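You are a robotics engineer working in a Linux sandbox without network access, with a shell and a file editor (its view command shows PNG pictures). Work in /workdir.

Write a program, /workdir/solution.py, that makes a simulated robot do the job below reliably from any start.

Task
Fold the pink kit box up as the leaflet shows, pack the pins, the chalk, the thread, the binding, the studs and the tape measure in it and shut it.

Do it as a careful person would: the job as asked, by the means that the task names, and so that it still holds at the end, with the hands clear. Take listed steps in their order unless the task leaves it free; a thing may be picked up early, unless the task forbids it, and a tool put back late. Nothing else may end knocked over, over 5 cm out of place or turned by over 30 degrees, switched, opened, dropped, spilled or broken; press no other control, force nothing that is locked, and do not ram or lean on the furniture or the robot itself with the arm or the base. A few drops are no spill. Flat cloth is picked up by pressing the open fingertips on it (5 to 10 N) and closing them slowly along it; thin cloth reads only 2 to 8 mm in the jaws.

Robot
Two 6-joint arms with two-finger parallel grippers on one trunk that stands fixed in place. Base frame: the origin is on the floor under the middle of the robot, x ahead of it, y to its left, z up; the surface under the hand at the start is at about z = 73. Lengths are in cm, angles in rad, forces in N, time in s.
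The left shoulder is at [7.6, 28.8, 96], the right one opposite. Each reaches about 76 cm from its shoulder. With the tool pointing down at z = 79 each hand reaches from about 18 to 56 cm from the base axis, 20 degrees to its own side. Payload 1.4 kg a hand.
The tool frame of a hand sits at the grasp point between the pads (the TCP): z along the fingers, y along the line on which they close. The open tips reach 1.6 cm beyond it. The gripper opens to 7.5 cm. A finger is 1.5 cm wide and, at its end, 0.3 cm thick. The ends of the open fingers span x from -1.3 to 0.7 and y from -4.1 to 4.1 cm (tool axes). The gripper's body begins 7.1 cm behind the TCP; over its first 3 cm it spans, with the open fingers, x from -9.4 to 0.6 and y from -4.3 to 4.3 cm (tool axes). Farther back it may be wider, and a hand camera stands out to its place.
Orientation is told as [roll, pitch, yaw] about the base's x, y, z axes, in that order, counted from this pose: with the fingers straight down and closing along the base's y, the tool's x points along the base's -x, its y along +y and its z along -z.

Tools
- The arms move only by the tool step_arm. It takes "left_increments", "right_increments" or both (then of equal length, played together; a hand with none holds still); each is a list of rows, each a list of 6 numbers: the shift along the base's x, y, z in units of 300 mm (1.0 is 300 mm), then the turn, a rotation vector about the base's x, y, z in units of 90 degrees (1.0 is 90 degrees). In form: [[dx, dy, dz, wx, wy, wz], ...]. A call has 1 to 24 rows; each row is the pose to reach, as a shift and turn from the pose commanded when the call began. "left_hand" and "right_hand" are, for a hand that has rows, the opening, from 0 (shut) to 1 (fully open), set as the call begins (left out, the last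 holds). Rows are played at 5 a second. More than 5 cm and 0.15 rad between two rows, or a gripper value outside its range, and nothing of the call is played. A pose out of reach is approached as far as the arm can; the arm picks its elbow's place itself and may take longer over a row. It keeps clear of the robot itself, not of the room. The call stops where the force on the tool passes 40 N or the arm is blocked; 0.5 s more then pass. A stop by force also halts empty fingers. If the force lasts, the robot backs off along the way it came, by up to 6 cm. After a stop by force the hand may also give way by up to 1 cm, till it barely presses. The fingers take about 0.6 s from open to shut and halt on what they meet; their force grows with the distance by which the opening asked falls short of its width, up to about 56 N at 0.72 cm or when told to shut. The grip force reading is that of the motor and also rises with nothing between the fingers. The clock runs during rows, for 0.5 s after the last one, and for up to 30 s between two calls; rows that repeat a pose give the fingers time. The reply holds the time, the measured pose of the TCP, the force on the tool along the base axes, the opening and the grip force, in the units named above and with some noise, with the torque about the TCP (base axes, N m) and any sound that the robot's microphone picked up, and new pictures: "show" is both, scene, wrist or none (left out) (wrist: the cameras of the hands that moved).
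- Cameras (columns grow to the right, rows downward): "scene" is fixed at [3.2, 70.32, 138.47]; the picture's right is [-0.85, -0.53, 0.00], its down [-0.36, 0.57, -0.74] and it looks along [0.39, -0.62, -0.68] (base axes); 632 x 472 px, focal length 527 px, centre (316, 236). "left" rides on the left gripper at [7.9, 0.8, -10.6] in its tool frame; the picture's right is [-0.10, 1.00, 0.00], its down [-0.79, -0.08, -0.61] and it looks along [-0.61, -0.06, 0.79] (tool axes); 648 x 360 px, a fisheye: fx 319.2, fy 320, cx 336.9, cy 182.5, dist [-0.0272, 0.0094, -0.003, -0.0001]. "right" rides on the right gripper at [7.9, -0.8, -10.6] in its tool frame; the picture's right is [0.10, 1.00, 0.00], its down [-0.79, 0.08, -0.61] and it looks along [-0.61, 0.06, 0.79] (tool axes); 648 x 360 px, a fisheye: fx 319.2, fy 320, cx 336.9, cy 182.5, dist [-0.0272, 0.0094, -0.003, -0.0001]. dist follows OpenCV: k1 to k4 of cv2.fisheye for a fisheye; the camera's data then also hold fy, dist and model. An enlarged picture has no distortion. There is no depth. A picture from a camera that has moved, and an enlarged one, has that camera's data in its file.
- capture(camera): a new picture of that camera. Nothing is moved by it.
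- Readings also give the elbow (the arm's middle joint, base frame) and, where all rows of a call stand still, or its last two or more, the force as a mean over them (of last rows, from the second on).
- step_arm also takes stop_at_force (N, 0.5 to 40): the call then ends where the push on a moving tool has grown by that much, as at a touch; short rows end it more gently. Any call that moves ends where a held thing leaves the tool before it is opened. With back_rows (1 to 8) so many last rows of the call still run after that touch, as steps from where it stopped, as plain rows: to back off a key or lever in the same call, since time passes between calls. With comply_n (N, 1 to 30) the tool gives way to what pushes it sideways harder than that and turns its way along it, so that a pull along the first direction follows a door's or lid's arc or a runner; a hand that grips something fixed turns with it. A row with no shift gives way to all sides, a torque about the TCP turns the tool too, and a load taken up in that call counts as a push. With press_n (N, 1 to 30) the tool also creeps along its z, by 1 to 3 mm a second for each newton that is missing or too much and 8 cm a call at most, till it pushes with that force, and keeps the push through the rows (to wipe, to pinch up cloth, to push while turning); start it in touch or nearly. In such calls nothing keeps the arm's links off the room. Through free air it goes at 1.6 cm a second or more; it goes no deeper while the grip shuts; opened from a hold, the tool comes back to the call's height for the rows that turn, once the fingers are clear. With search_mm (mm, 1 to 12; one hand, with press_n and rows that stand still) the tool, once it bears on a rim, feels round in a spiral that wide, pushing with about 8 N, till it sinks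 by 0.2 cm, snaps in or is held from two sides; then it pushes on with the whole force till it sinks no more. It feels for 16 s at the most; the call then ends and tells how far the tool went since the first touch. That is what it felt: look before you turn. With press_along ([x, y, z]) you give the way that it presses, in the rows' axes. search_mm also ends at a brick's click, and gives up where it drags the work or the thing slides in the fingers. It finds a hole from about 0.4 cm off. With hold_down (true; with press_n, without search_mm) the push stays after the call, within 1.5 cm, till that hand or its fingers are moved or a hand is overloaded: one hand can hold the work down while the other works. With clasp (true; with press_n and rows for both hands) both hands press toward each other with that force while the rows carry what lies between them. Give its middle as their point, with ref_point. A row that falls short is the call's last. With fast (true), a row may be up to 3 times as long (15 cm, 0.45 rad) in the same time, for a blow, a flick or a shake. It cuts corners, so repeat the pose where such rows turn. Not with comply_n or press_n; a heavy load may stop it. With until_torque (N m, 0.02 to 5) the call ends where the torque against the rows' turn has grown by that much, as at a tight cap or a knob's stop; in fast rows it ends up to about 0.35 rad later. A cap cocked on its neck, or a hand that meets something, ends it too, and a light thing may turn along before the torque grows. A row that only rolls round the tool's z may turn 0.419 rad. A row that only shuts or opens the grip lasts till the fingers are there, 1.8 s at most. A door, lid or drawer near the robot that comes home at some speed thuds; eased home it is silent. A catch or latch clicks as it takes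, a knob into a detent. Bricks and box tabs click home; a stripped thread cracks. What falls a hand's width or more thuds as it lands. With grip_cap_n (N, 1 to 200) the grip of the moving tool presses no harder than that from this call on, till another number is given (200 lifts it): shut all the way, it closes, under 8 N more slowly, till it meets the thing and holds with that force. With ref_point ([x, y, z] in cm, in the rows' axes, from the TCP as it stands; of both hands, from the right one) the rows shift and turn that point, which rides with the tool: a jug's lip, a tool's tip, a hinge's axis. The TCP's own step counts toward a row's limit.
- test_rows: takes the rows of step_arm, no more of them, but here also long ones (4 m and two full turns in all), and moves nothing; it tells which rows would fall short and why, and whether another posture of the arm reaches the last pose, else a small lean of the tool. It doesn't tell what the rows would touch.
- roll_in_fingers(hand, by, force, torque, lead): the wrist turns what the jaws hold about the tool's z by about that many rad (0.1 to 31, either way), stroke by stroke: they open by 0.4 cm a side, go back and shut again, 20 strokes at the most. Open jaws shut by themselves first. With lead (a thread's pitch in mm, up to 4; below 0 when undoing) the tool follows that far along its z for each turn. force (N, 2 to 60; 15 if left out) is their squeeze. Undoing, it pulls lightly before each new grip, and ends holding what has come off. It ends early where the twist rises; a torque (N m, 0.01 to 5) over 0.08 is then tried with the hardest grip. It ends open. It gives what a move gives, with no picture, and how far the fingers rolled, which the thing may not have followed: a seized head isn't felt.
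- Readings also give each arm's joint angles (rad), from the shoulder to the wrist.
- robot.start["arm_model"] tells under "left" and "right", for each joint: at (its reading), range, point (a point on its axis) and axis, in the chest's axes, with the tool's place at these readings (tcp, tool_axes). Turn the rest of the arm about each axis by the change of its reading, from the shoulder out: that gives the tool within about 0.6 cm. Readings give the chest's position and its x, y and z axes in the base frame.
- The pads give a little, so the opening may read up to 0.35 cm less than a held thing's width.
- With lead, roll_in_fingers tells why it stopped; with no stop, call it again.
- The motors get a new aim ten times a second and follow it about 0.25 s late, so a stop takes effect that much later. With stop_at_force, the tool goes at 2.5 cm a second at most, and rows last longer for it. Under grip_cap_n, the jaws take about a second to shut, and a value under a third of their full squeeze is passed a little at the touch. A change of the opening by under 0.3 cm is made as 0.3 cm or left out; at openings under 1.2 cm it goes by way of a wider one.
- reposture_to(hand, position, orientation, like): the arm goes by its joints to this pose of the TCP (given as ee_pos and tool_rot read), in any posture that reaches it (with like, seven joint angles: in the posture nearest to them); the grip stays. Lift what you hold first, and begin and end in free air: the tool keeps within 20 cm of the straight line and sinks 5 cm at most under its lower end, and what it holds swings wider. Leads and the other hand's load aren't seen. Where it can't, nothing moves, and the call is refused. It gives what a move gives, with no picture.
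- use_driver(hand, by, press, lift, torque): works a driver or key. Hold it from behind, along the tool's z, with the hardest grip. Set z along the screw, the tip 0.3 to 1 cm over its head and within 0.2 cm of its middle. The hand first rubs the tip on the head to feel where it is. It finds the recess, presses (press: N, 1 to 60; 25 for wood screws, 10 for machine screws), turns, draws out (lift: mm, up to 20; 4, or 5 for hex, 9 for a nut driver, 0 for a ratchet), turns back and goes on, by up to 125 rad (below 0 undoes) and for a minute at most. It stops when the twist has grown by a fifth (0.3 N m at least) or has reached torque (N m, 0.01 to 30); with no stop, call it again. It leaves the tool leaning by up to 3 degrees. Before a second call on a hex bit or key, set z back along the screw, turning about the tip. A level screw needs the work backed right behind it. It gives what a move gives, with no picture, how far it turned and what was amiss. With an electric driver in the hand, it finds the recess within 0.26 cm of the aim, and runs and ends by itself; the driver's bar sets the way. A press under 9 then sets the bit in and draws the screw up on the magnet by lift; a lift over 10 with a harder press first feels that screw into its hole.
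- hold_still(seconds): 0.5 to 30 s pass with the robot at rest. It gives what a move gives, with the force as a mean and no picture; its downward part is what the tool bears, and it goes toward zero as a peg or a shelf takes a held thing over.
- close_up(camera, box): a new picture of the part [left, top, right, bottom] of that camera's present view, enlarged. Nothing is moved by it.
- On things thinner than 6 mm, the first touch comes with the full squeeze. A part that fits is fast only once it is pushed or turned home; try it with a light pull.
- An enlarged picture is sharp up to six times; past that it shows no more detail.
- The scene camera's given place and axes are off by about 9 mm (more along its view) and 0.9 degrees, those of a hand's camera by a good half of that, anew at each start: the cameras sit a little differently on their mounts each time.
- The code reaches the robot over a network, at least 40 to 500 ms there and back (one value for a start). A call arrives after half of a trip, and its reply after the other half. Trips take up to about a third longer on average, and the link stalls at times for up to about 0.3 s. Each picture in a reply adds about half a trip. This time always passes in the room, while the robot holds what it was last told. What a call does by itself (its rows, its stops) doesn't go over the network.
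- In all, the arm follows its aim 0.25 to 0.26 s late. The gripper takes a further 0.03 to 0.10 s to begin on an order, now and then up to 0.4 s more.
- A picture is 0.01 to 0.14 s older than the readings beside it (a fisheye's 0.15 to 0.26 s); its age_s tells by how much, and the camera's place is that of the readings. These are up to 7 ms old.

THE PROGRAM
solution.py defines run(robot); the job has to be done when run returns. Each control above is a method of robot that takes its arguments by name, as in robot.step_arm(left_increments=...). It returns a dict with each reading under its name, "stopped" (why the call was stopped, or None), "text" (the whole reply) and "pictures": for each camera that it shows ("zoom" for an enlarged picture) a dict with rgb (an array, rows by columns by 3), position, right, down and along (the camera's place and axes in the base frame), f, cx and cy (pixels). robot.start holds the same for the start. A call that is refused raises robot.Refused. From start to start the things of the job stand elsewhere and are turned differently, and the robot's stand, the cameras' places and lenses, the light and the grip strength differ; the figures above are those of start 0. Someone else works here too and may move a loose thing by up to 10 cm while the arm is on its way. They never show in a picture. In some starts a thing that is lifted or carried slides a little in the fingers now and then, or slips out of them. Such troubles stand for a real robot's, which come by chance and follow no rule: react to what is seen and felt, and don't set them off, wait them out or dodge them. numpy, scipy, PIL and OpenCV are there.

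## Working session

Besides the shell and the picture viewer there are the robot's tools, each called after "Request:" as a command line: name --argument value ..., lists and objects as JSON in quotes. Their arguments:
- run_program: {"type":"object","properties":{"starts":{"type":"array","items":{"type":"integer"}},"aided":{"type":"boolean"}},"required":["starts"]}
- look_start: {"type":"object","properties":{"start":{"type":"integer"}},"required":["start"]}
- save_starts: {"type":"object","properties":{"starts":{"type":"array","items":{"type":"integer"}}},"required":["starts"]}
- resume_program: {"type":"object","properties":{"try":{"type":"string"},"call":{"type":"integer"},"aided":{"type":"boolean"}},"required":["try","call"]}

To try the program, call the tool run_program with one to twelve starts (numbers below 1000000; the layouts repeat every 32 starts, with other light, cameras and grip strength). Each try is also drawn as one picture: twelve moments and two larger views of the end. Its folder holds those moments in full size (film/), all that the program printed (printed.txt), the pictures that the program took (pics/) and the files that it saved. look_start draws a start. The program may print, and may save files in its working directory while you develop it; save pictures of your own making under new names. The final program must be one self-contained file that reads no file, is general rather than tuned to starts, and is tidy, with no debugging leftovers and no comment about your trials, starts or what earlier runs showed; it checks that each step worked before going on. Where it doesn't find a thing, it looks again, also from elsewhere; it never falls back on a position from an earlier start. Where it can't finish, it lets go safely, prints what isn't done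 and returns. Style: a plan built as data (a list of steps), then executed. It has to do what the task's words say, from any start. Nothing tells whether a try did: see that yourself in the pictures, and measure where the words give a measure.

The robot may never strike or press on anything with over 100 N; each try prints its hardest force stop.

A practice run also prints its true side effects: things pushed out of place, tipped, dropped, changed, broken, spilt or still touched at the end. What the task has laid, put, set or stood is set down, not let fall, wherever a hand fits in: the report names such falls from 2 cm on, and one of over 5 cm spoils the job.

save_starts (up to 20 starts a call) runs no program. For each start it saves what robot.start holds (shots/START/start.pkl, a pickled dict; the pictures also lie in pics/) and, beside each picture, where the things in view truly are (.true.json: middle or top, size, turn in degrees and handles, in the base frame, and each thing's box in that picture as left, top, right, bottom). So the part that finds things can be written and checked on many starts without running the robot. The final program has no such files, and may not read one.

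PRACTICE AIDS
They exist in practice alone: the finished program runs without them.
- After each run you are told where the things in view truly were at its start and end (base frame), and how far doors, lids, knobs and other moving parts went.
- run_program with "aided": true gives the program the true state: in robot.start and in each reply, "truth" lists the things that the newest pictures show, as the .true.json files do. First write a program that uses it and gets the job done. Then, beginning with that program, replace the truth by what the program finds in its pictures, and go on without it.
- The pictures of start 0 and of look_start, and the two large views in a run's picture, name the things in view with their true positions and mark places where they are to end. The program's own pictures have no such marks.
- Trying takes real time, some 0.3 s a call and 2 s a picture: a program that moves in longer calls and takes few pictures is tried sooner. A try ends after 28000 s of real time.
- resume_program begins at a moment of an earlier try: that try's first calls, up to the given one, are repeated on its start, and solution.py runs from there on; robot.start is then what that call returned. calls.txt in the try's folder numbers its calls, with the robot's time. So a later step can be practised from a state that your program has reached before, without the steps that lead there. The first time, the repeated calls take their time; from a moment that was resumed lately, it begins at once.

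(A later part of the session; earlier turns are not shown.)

View /tmp/packed.png

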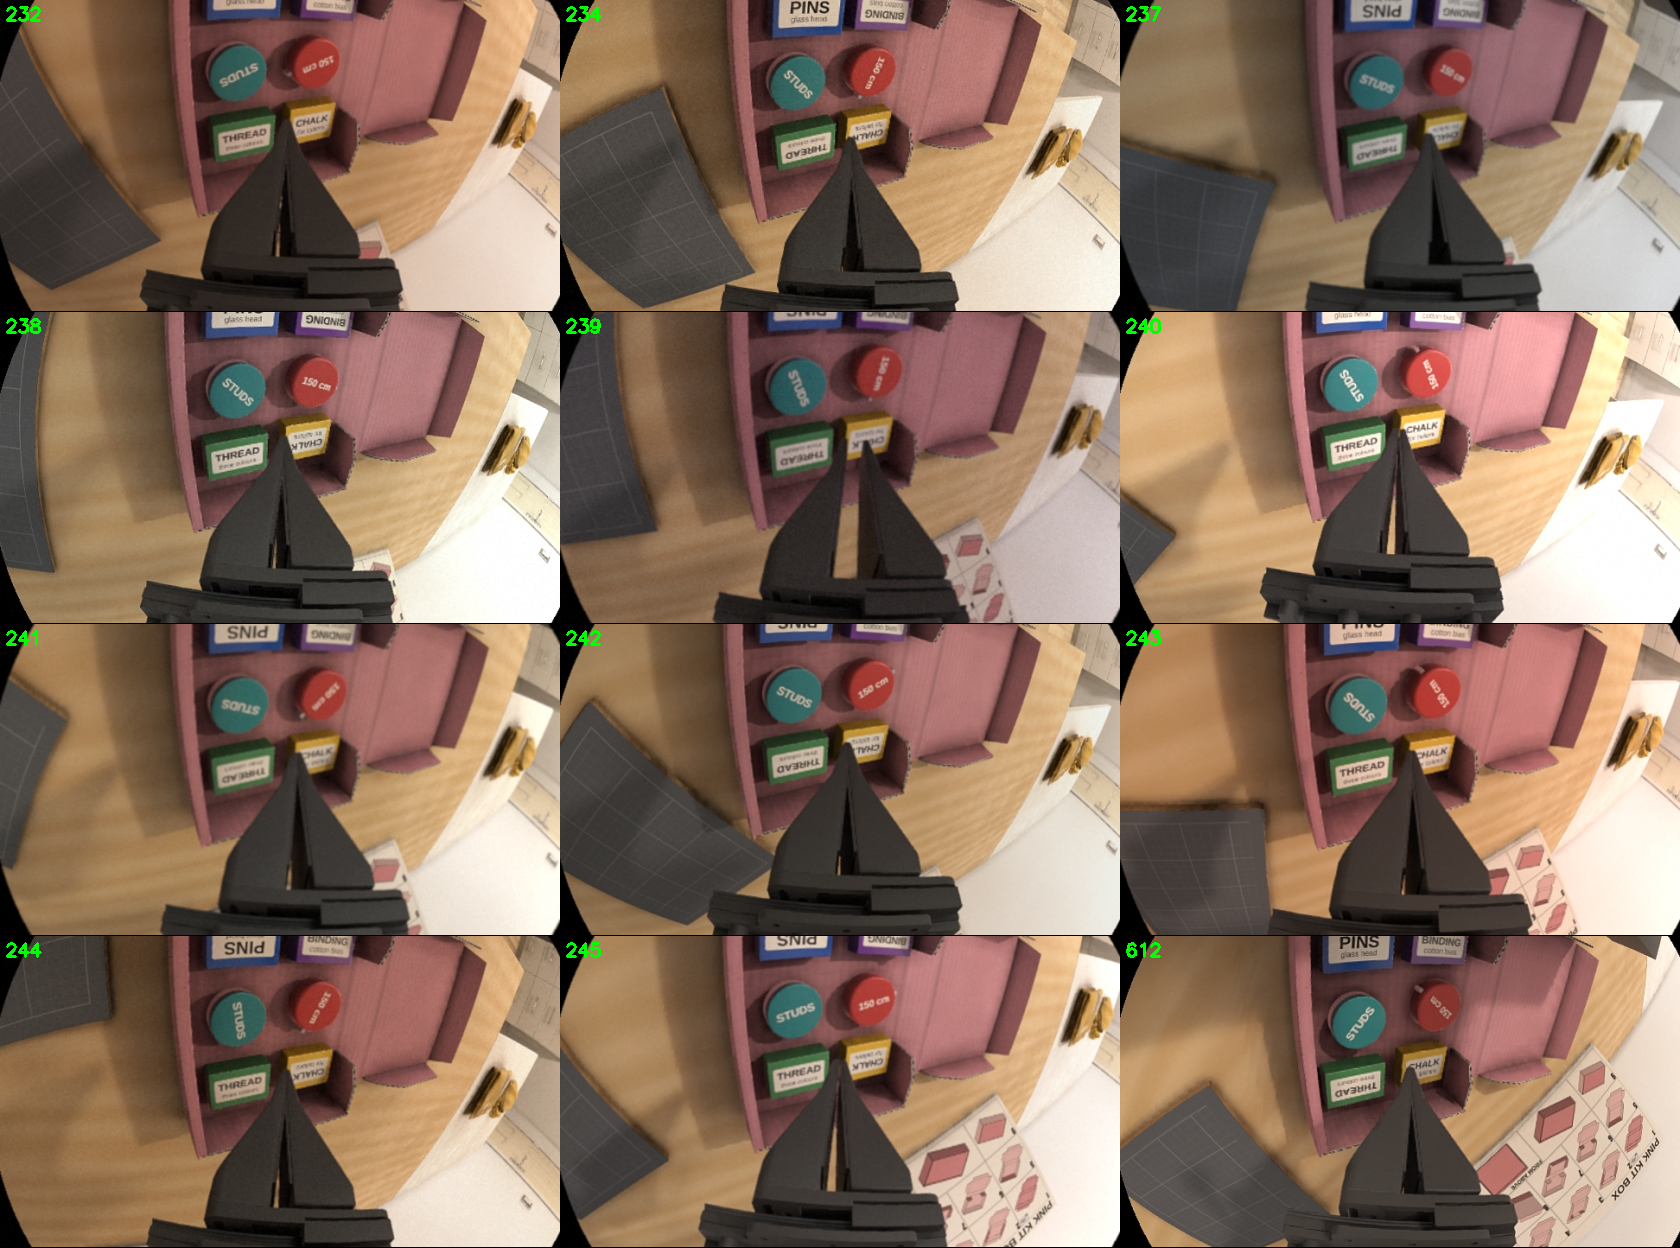

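View /tmp/shut.png

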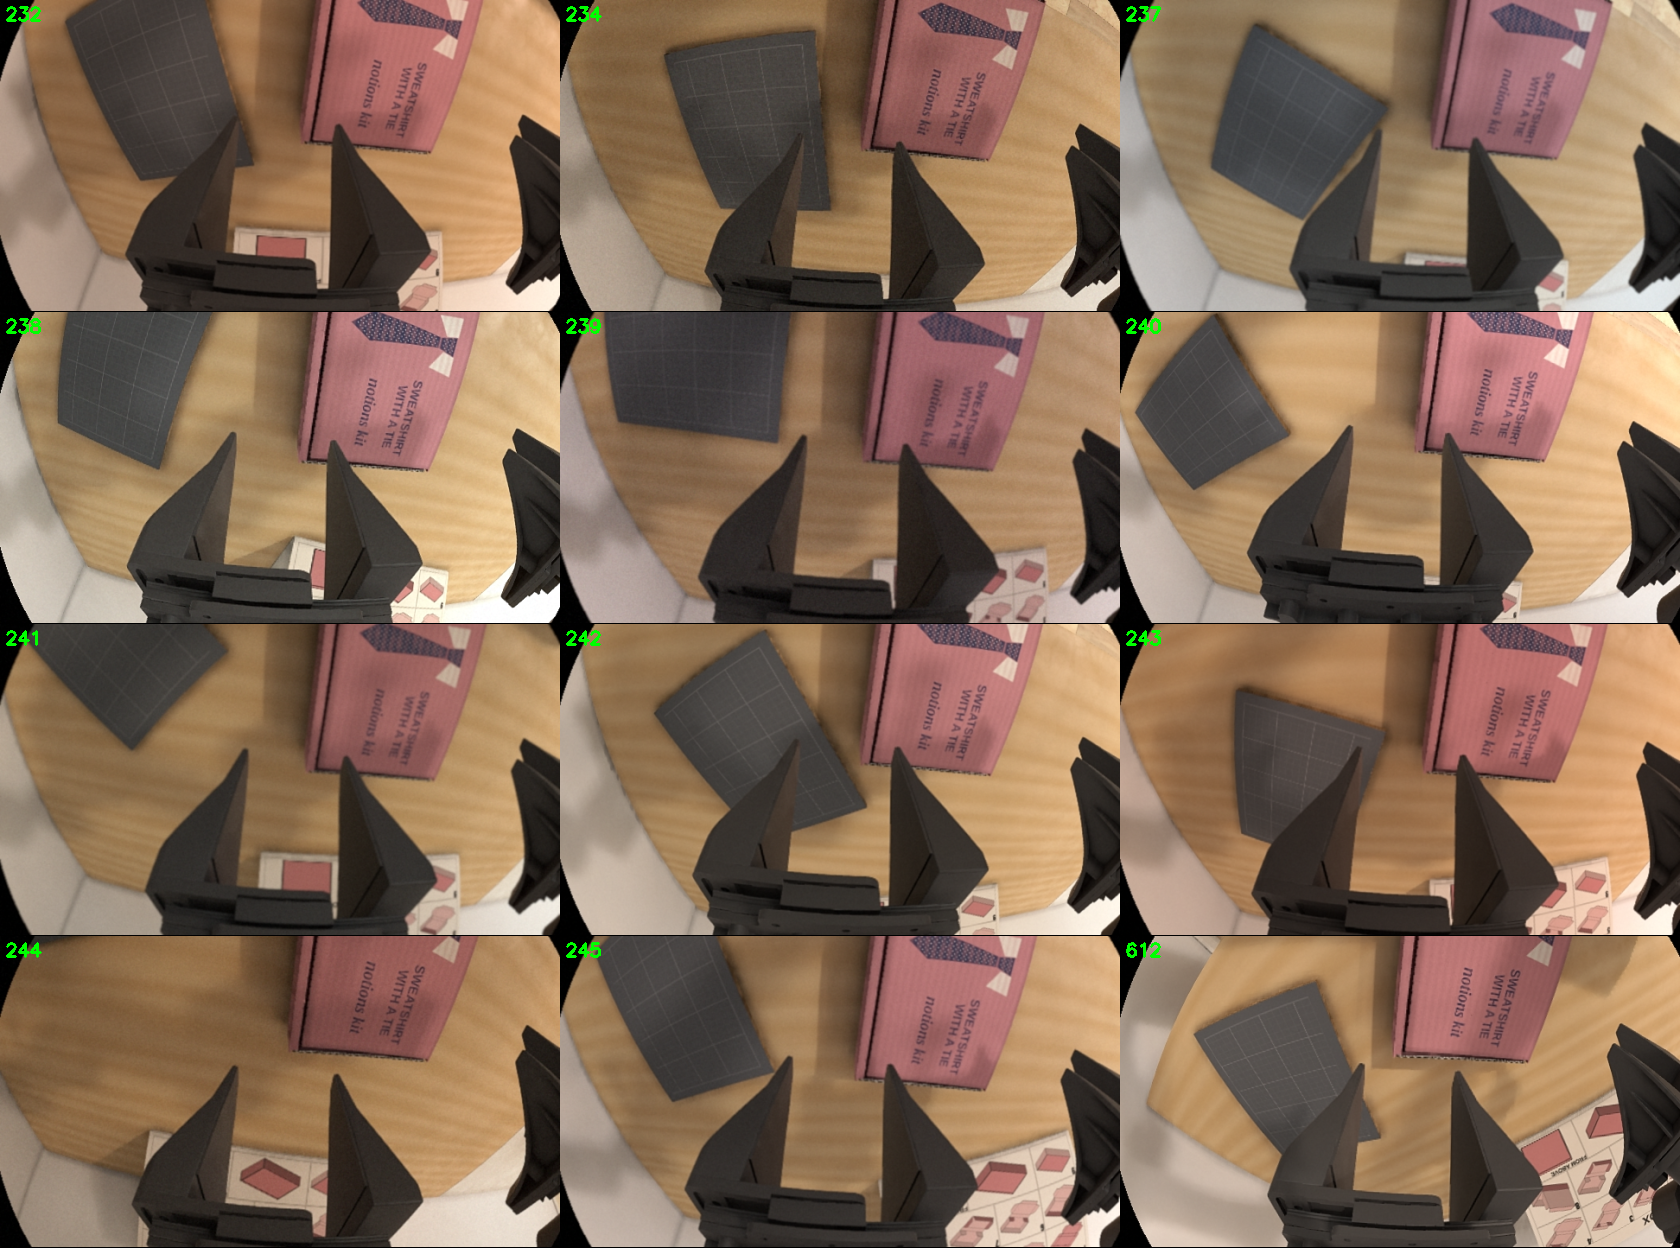

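```bash
cd /workdir
cmp solution.py runs/136_start241/solution.py && echo "solution.py is the file that was run"
grep -nE "open\(|pickle|imwrite|imread|truth|DEV|TODO|sleep|start [0-9]|trial[s ]|layout" solution.py | head -20; grep -n "print(" solution.py; grep -n "^\s*#" solution.py | grep -v -- "-----"; awk 'length>143' solution.py | wc -l
cat pc pz | head -40; grep -n "" runs/136_start241/calls.txt | awk '$2>1040 && $2<1290' | cut -c1-110 | grep -n "grip\|hand" | head -5; ls runs/136_start241/pics | wc -l; sed -n 1,3p runs/136_start241/calls.txt
```

```text
solution.py is the file that was run
534:def state_layout():
545:SLOT, FIRST_SPREAD = state_layout()
2579:        shot, trial = self.picture(hand), self.belief.copy()
2695:                print(f'While {step}: {trouble}')
2713:            print(f'While drawing back: {trouble}')
2725:    print('Not done: ' + ', '.join(left) if left else 'The box is folded, packed and shut.')
126:# Balls (x, y, z, radius) in the tool frame that wrap the open gripper, its wrist and its camera.
805:# Nearer to the robot than this the table may end, and a wooden floor is hard to tell from it.
1031:        # The bend of an elbow that is almost straight hardly moves the tool, so its miss tells little.
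1369:# The share of an aim's force that must be reached; the right hand only holds down.
1680:    # The creases' angles that it brings about, and those that it may leave if it is broken off.
1710:    # The hand's tilt that brings the outer fingertip down beside the edge; after a try that lifts nothing, the next one is used.
1951:    # The inner fingertip's u and v, the opening, the tilt, and the force along u and v.
1954:    # The same for an inner wall that has been rolled in before: the outer finger brings the front wall up.
1958:    # Under each of these forces of the palm the jaws ease and shut, so that the tabs slide over the floor into their slots.
2392:    # The lid's and the flap's angle, and how far down the flap the outer fingertip is.
2645:    # The back ears are checked once more while there is room in the box to overbend them.
2649:    # What has to fit into the tray is checked once more while the lid still lies flat.
0
#!/usr/bin/env python3
# pc RUN from to : picture numbers with their call numbers and times (whole runs only)
import sys,glob
d=glob.glob('/workdir/runs/'+sys.argv[1].replace('_','_start'))[0]
T=[l.split()[:2] for l in open(d+'/calls.txt') if 'capture' in l or 'close_up' in l]; F=[f.split('/')[-1][:-4] for f in sorted(glob.glob(d+'/pics/*.png'),key=lambda f:int(f.split('/')[-1].split('_')[0])) if '/000_' not in f]
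print(' | '.join(f'{f} c{c} {t}' for (c,t),f in zip(T[-len(F):],F) if int(sys.argv[2])<=int(f.split('_')[0])<=int(sys.argv[3])))
#!/usr/bin/env python3
# pz FILE... : tile any pictures into /tmp/a.png (2 or 3 a row)
import sys,cv2,os,numpy as np
if os.path.exists('/tmp/a.png'): os.remove('/tmp/a.png')
ims=[]; n=int(os.environ.get('N',2)); W=int(os.environ.get('S',640))
for f in sys.argv[1:]:
    i=cv2.imread(f); H=W*3//4; s=min(W/i.shape[1],H/len(i)); i=cv2.resize(i,None,fx=s,fy=s,interpolation=cv2.INTER_AREA)[:H,:W]; i=cv2.copyMakeBorder(i,0,H-len(i),0,W-i.shape[1],0); cv2.putText(i,f.split('/')[-1][:-4],(5,20),0,.6,(0,255,0),2); ims.append(i)
ims+=[0*ims[0]]*(-len(ims)%n); cv2.imwrite('/tmp/a.png',np.vstack([np.hstack(ims[i:i+n]) for i in range(0,len(ims),n)]))
308
1 0.1 s capture
2 0.2 s capture
3 0.4 s capture
```

View /workdir/runs/136_start241/film.png

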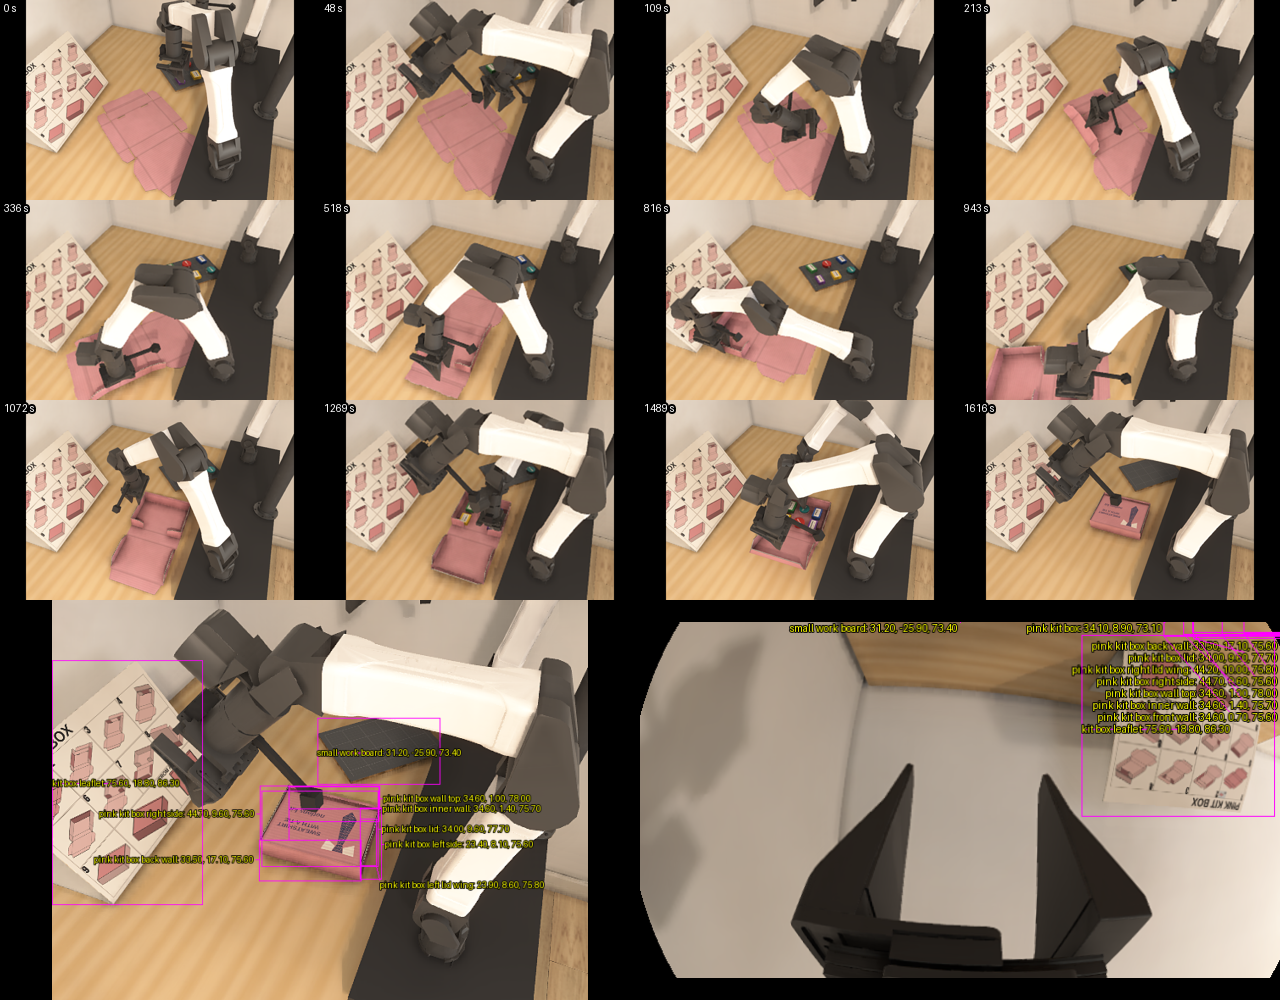

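```bash
cd /workdir; ./pc 136_241 0 5000 | tr '|' '\n' | awk '$3>1262 && $3<1400' | tr '\n' '|'; echo; L=$(./pc 136_241 0 5000 | tr '|' '\n' | awk '$3>1275 && $3<1385 && $1 ~ /right/ {print "runs/136_start241/pics/"$1".png"}' | head -16); N=4 S=400 ./pz $L
```

```text
 559_right c511 1264.4 | 565_right c516 1270.8 | 566_right c517 1271.1 | 568_right c519 1279.8 | 570_right c521 1281.2 | 573_right c524 1284.5 | 579_right c530 1298.4 | 580_scene c531 1298.5 | 586_left c537 1316.5 | 589_left c540 1327.6 | 594_right c545 1344.2 | 598_right c549 1356.2 | 601_scene c552 1363.0 | 603_right c554 1383.8 | 605_right c556 1385.2 | 608_right c559 1388.5 |
```

View /tmp/a.png

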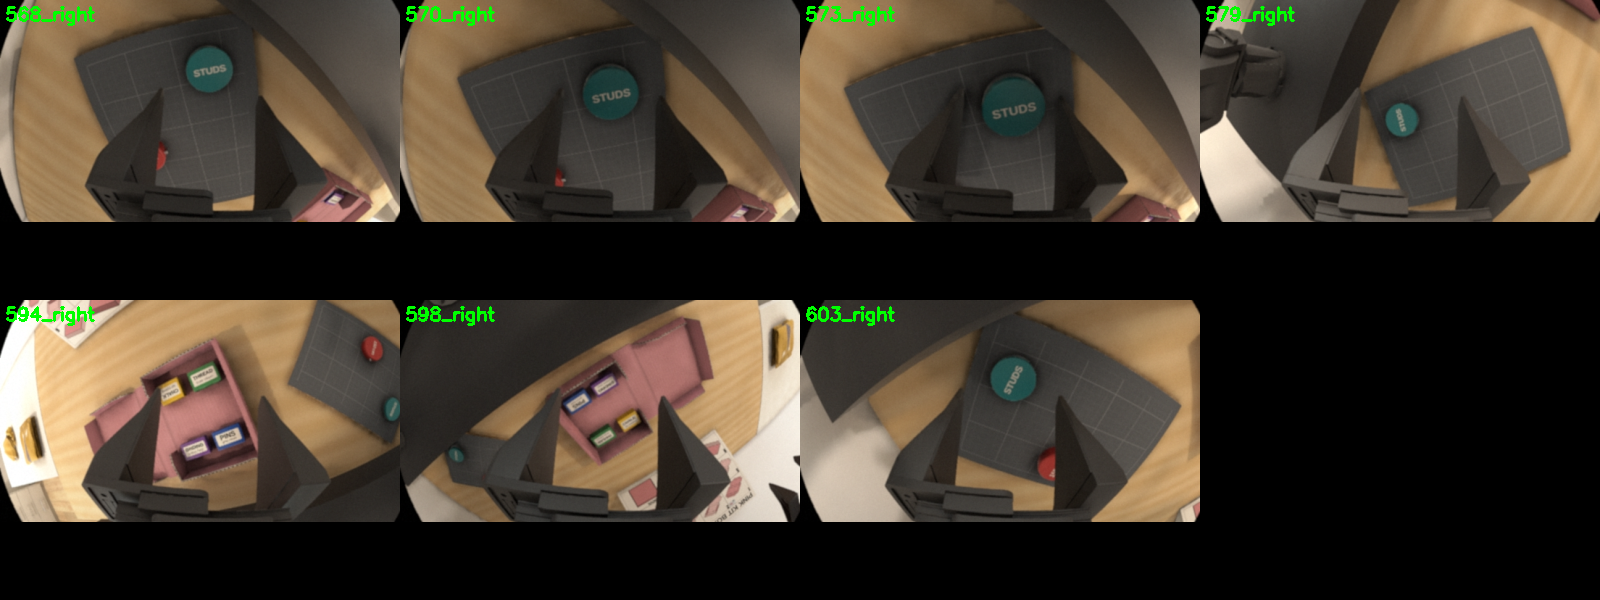

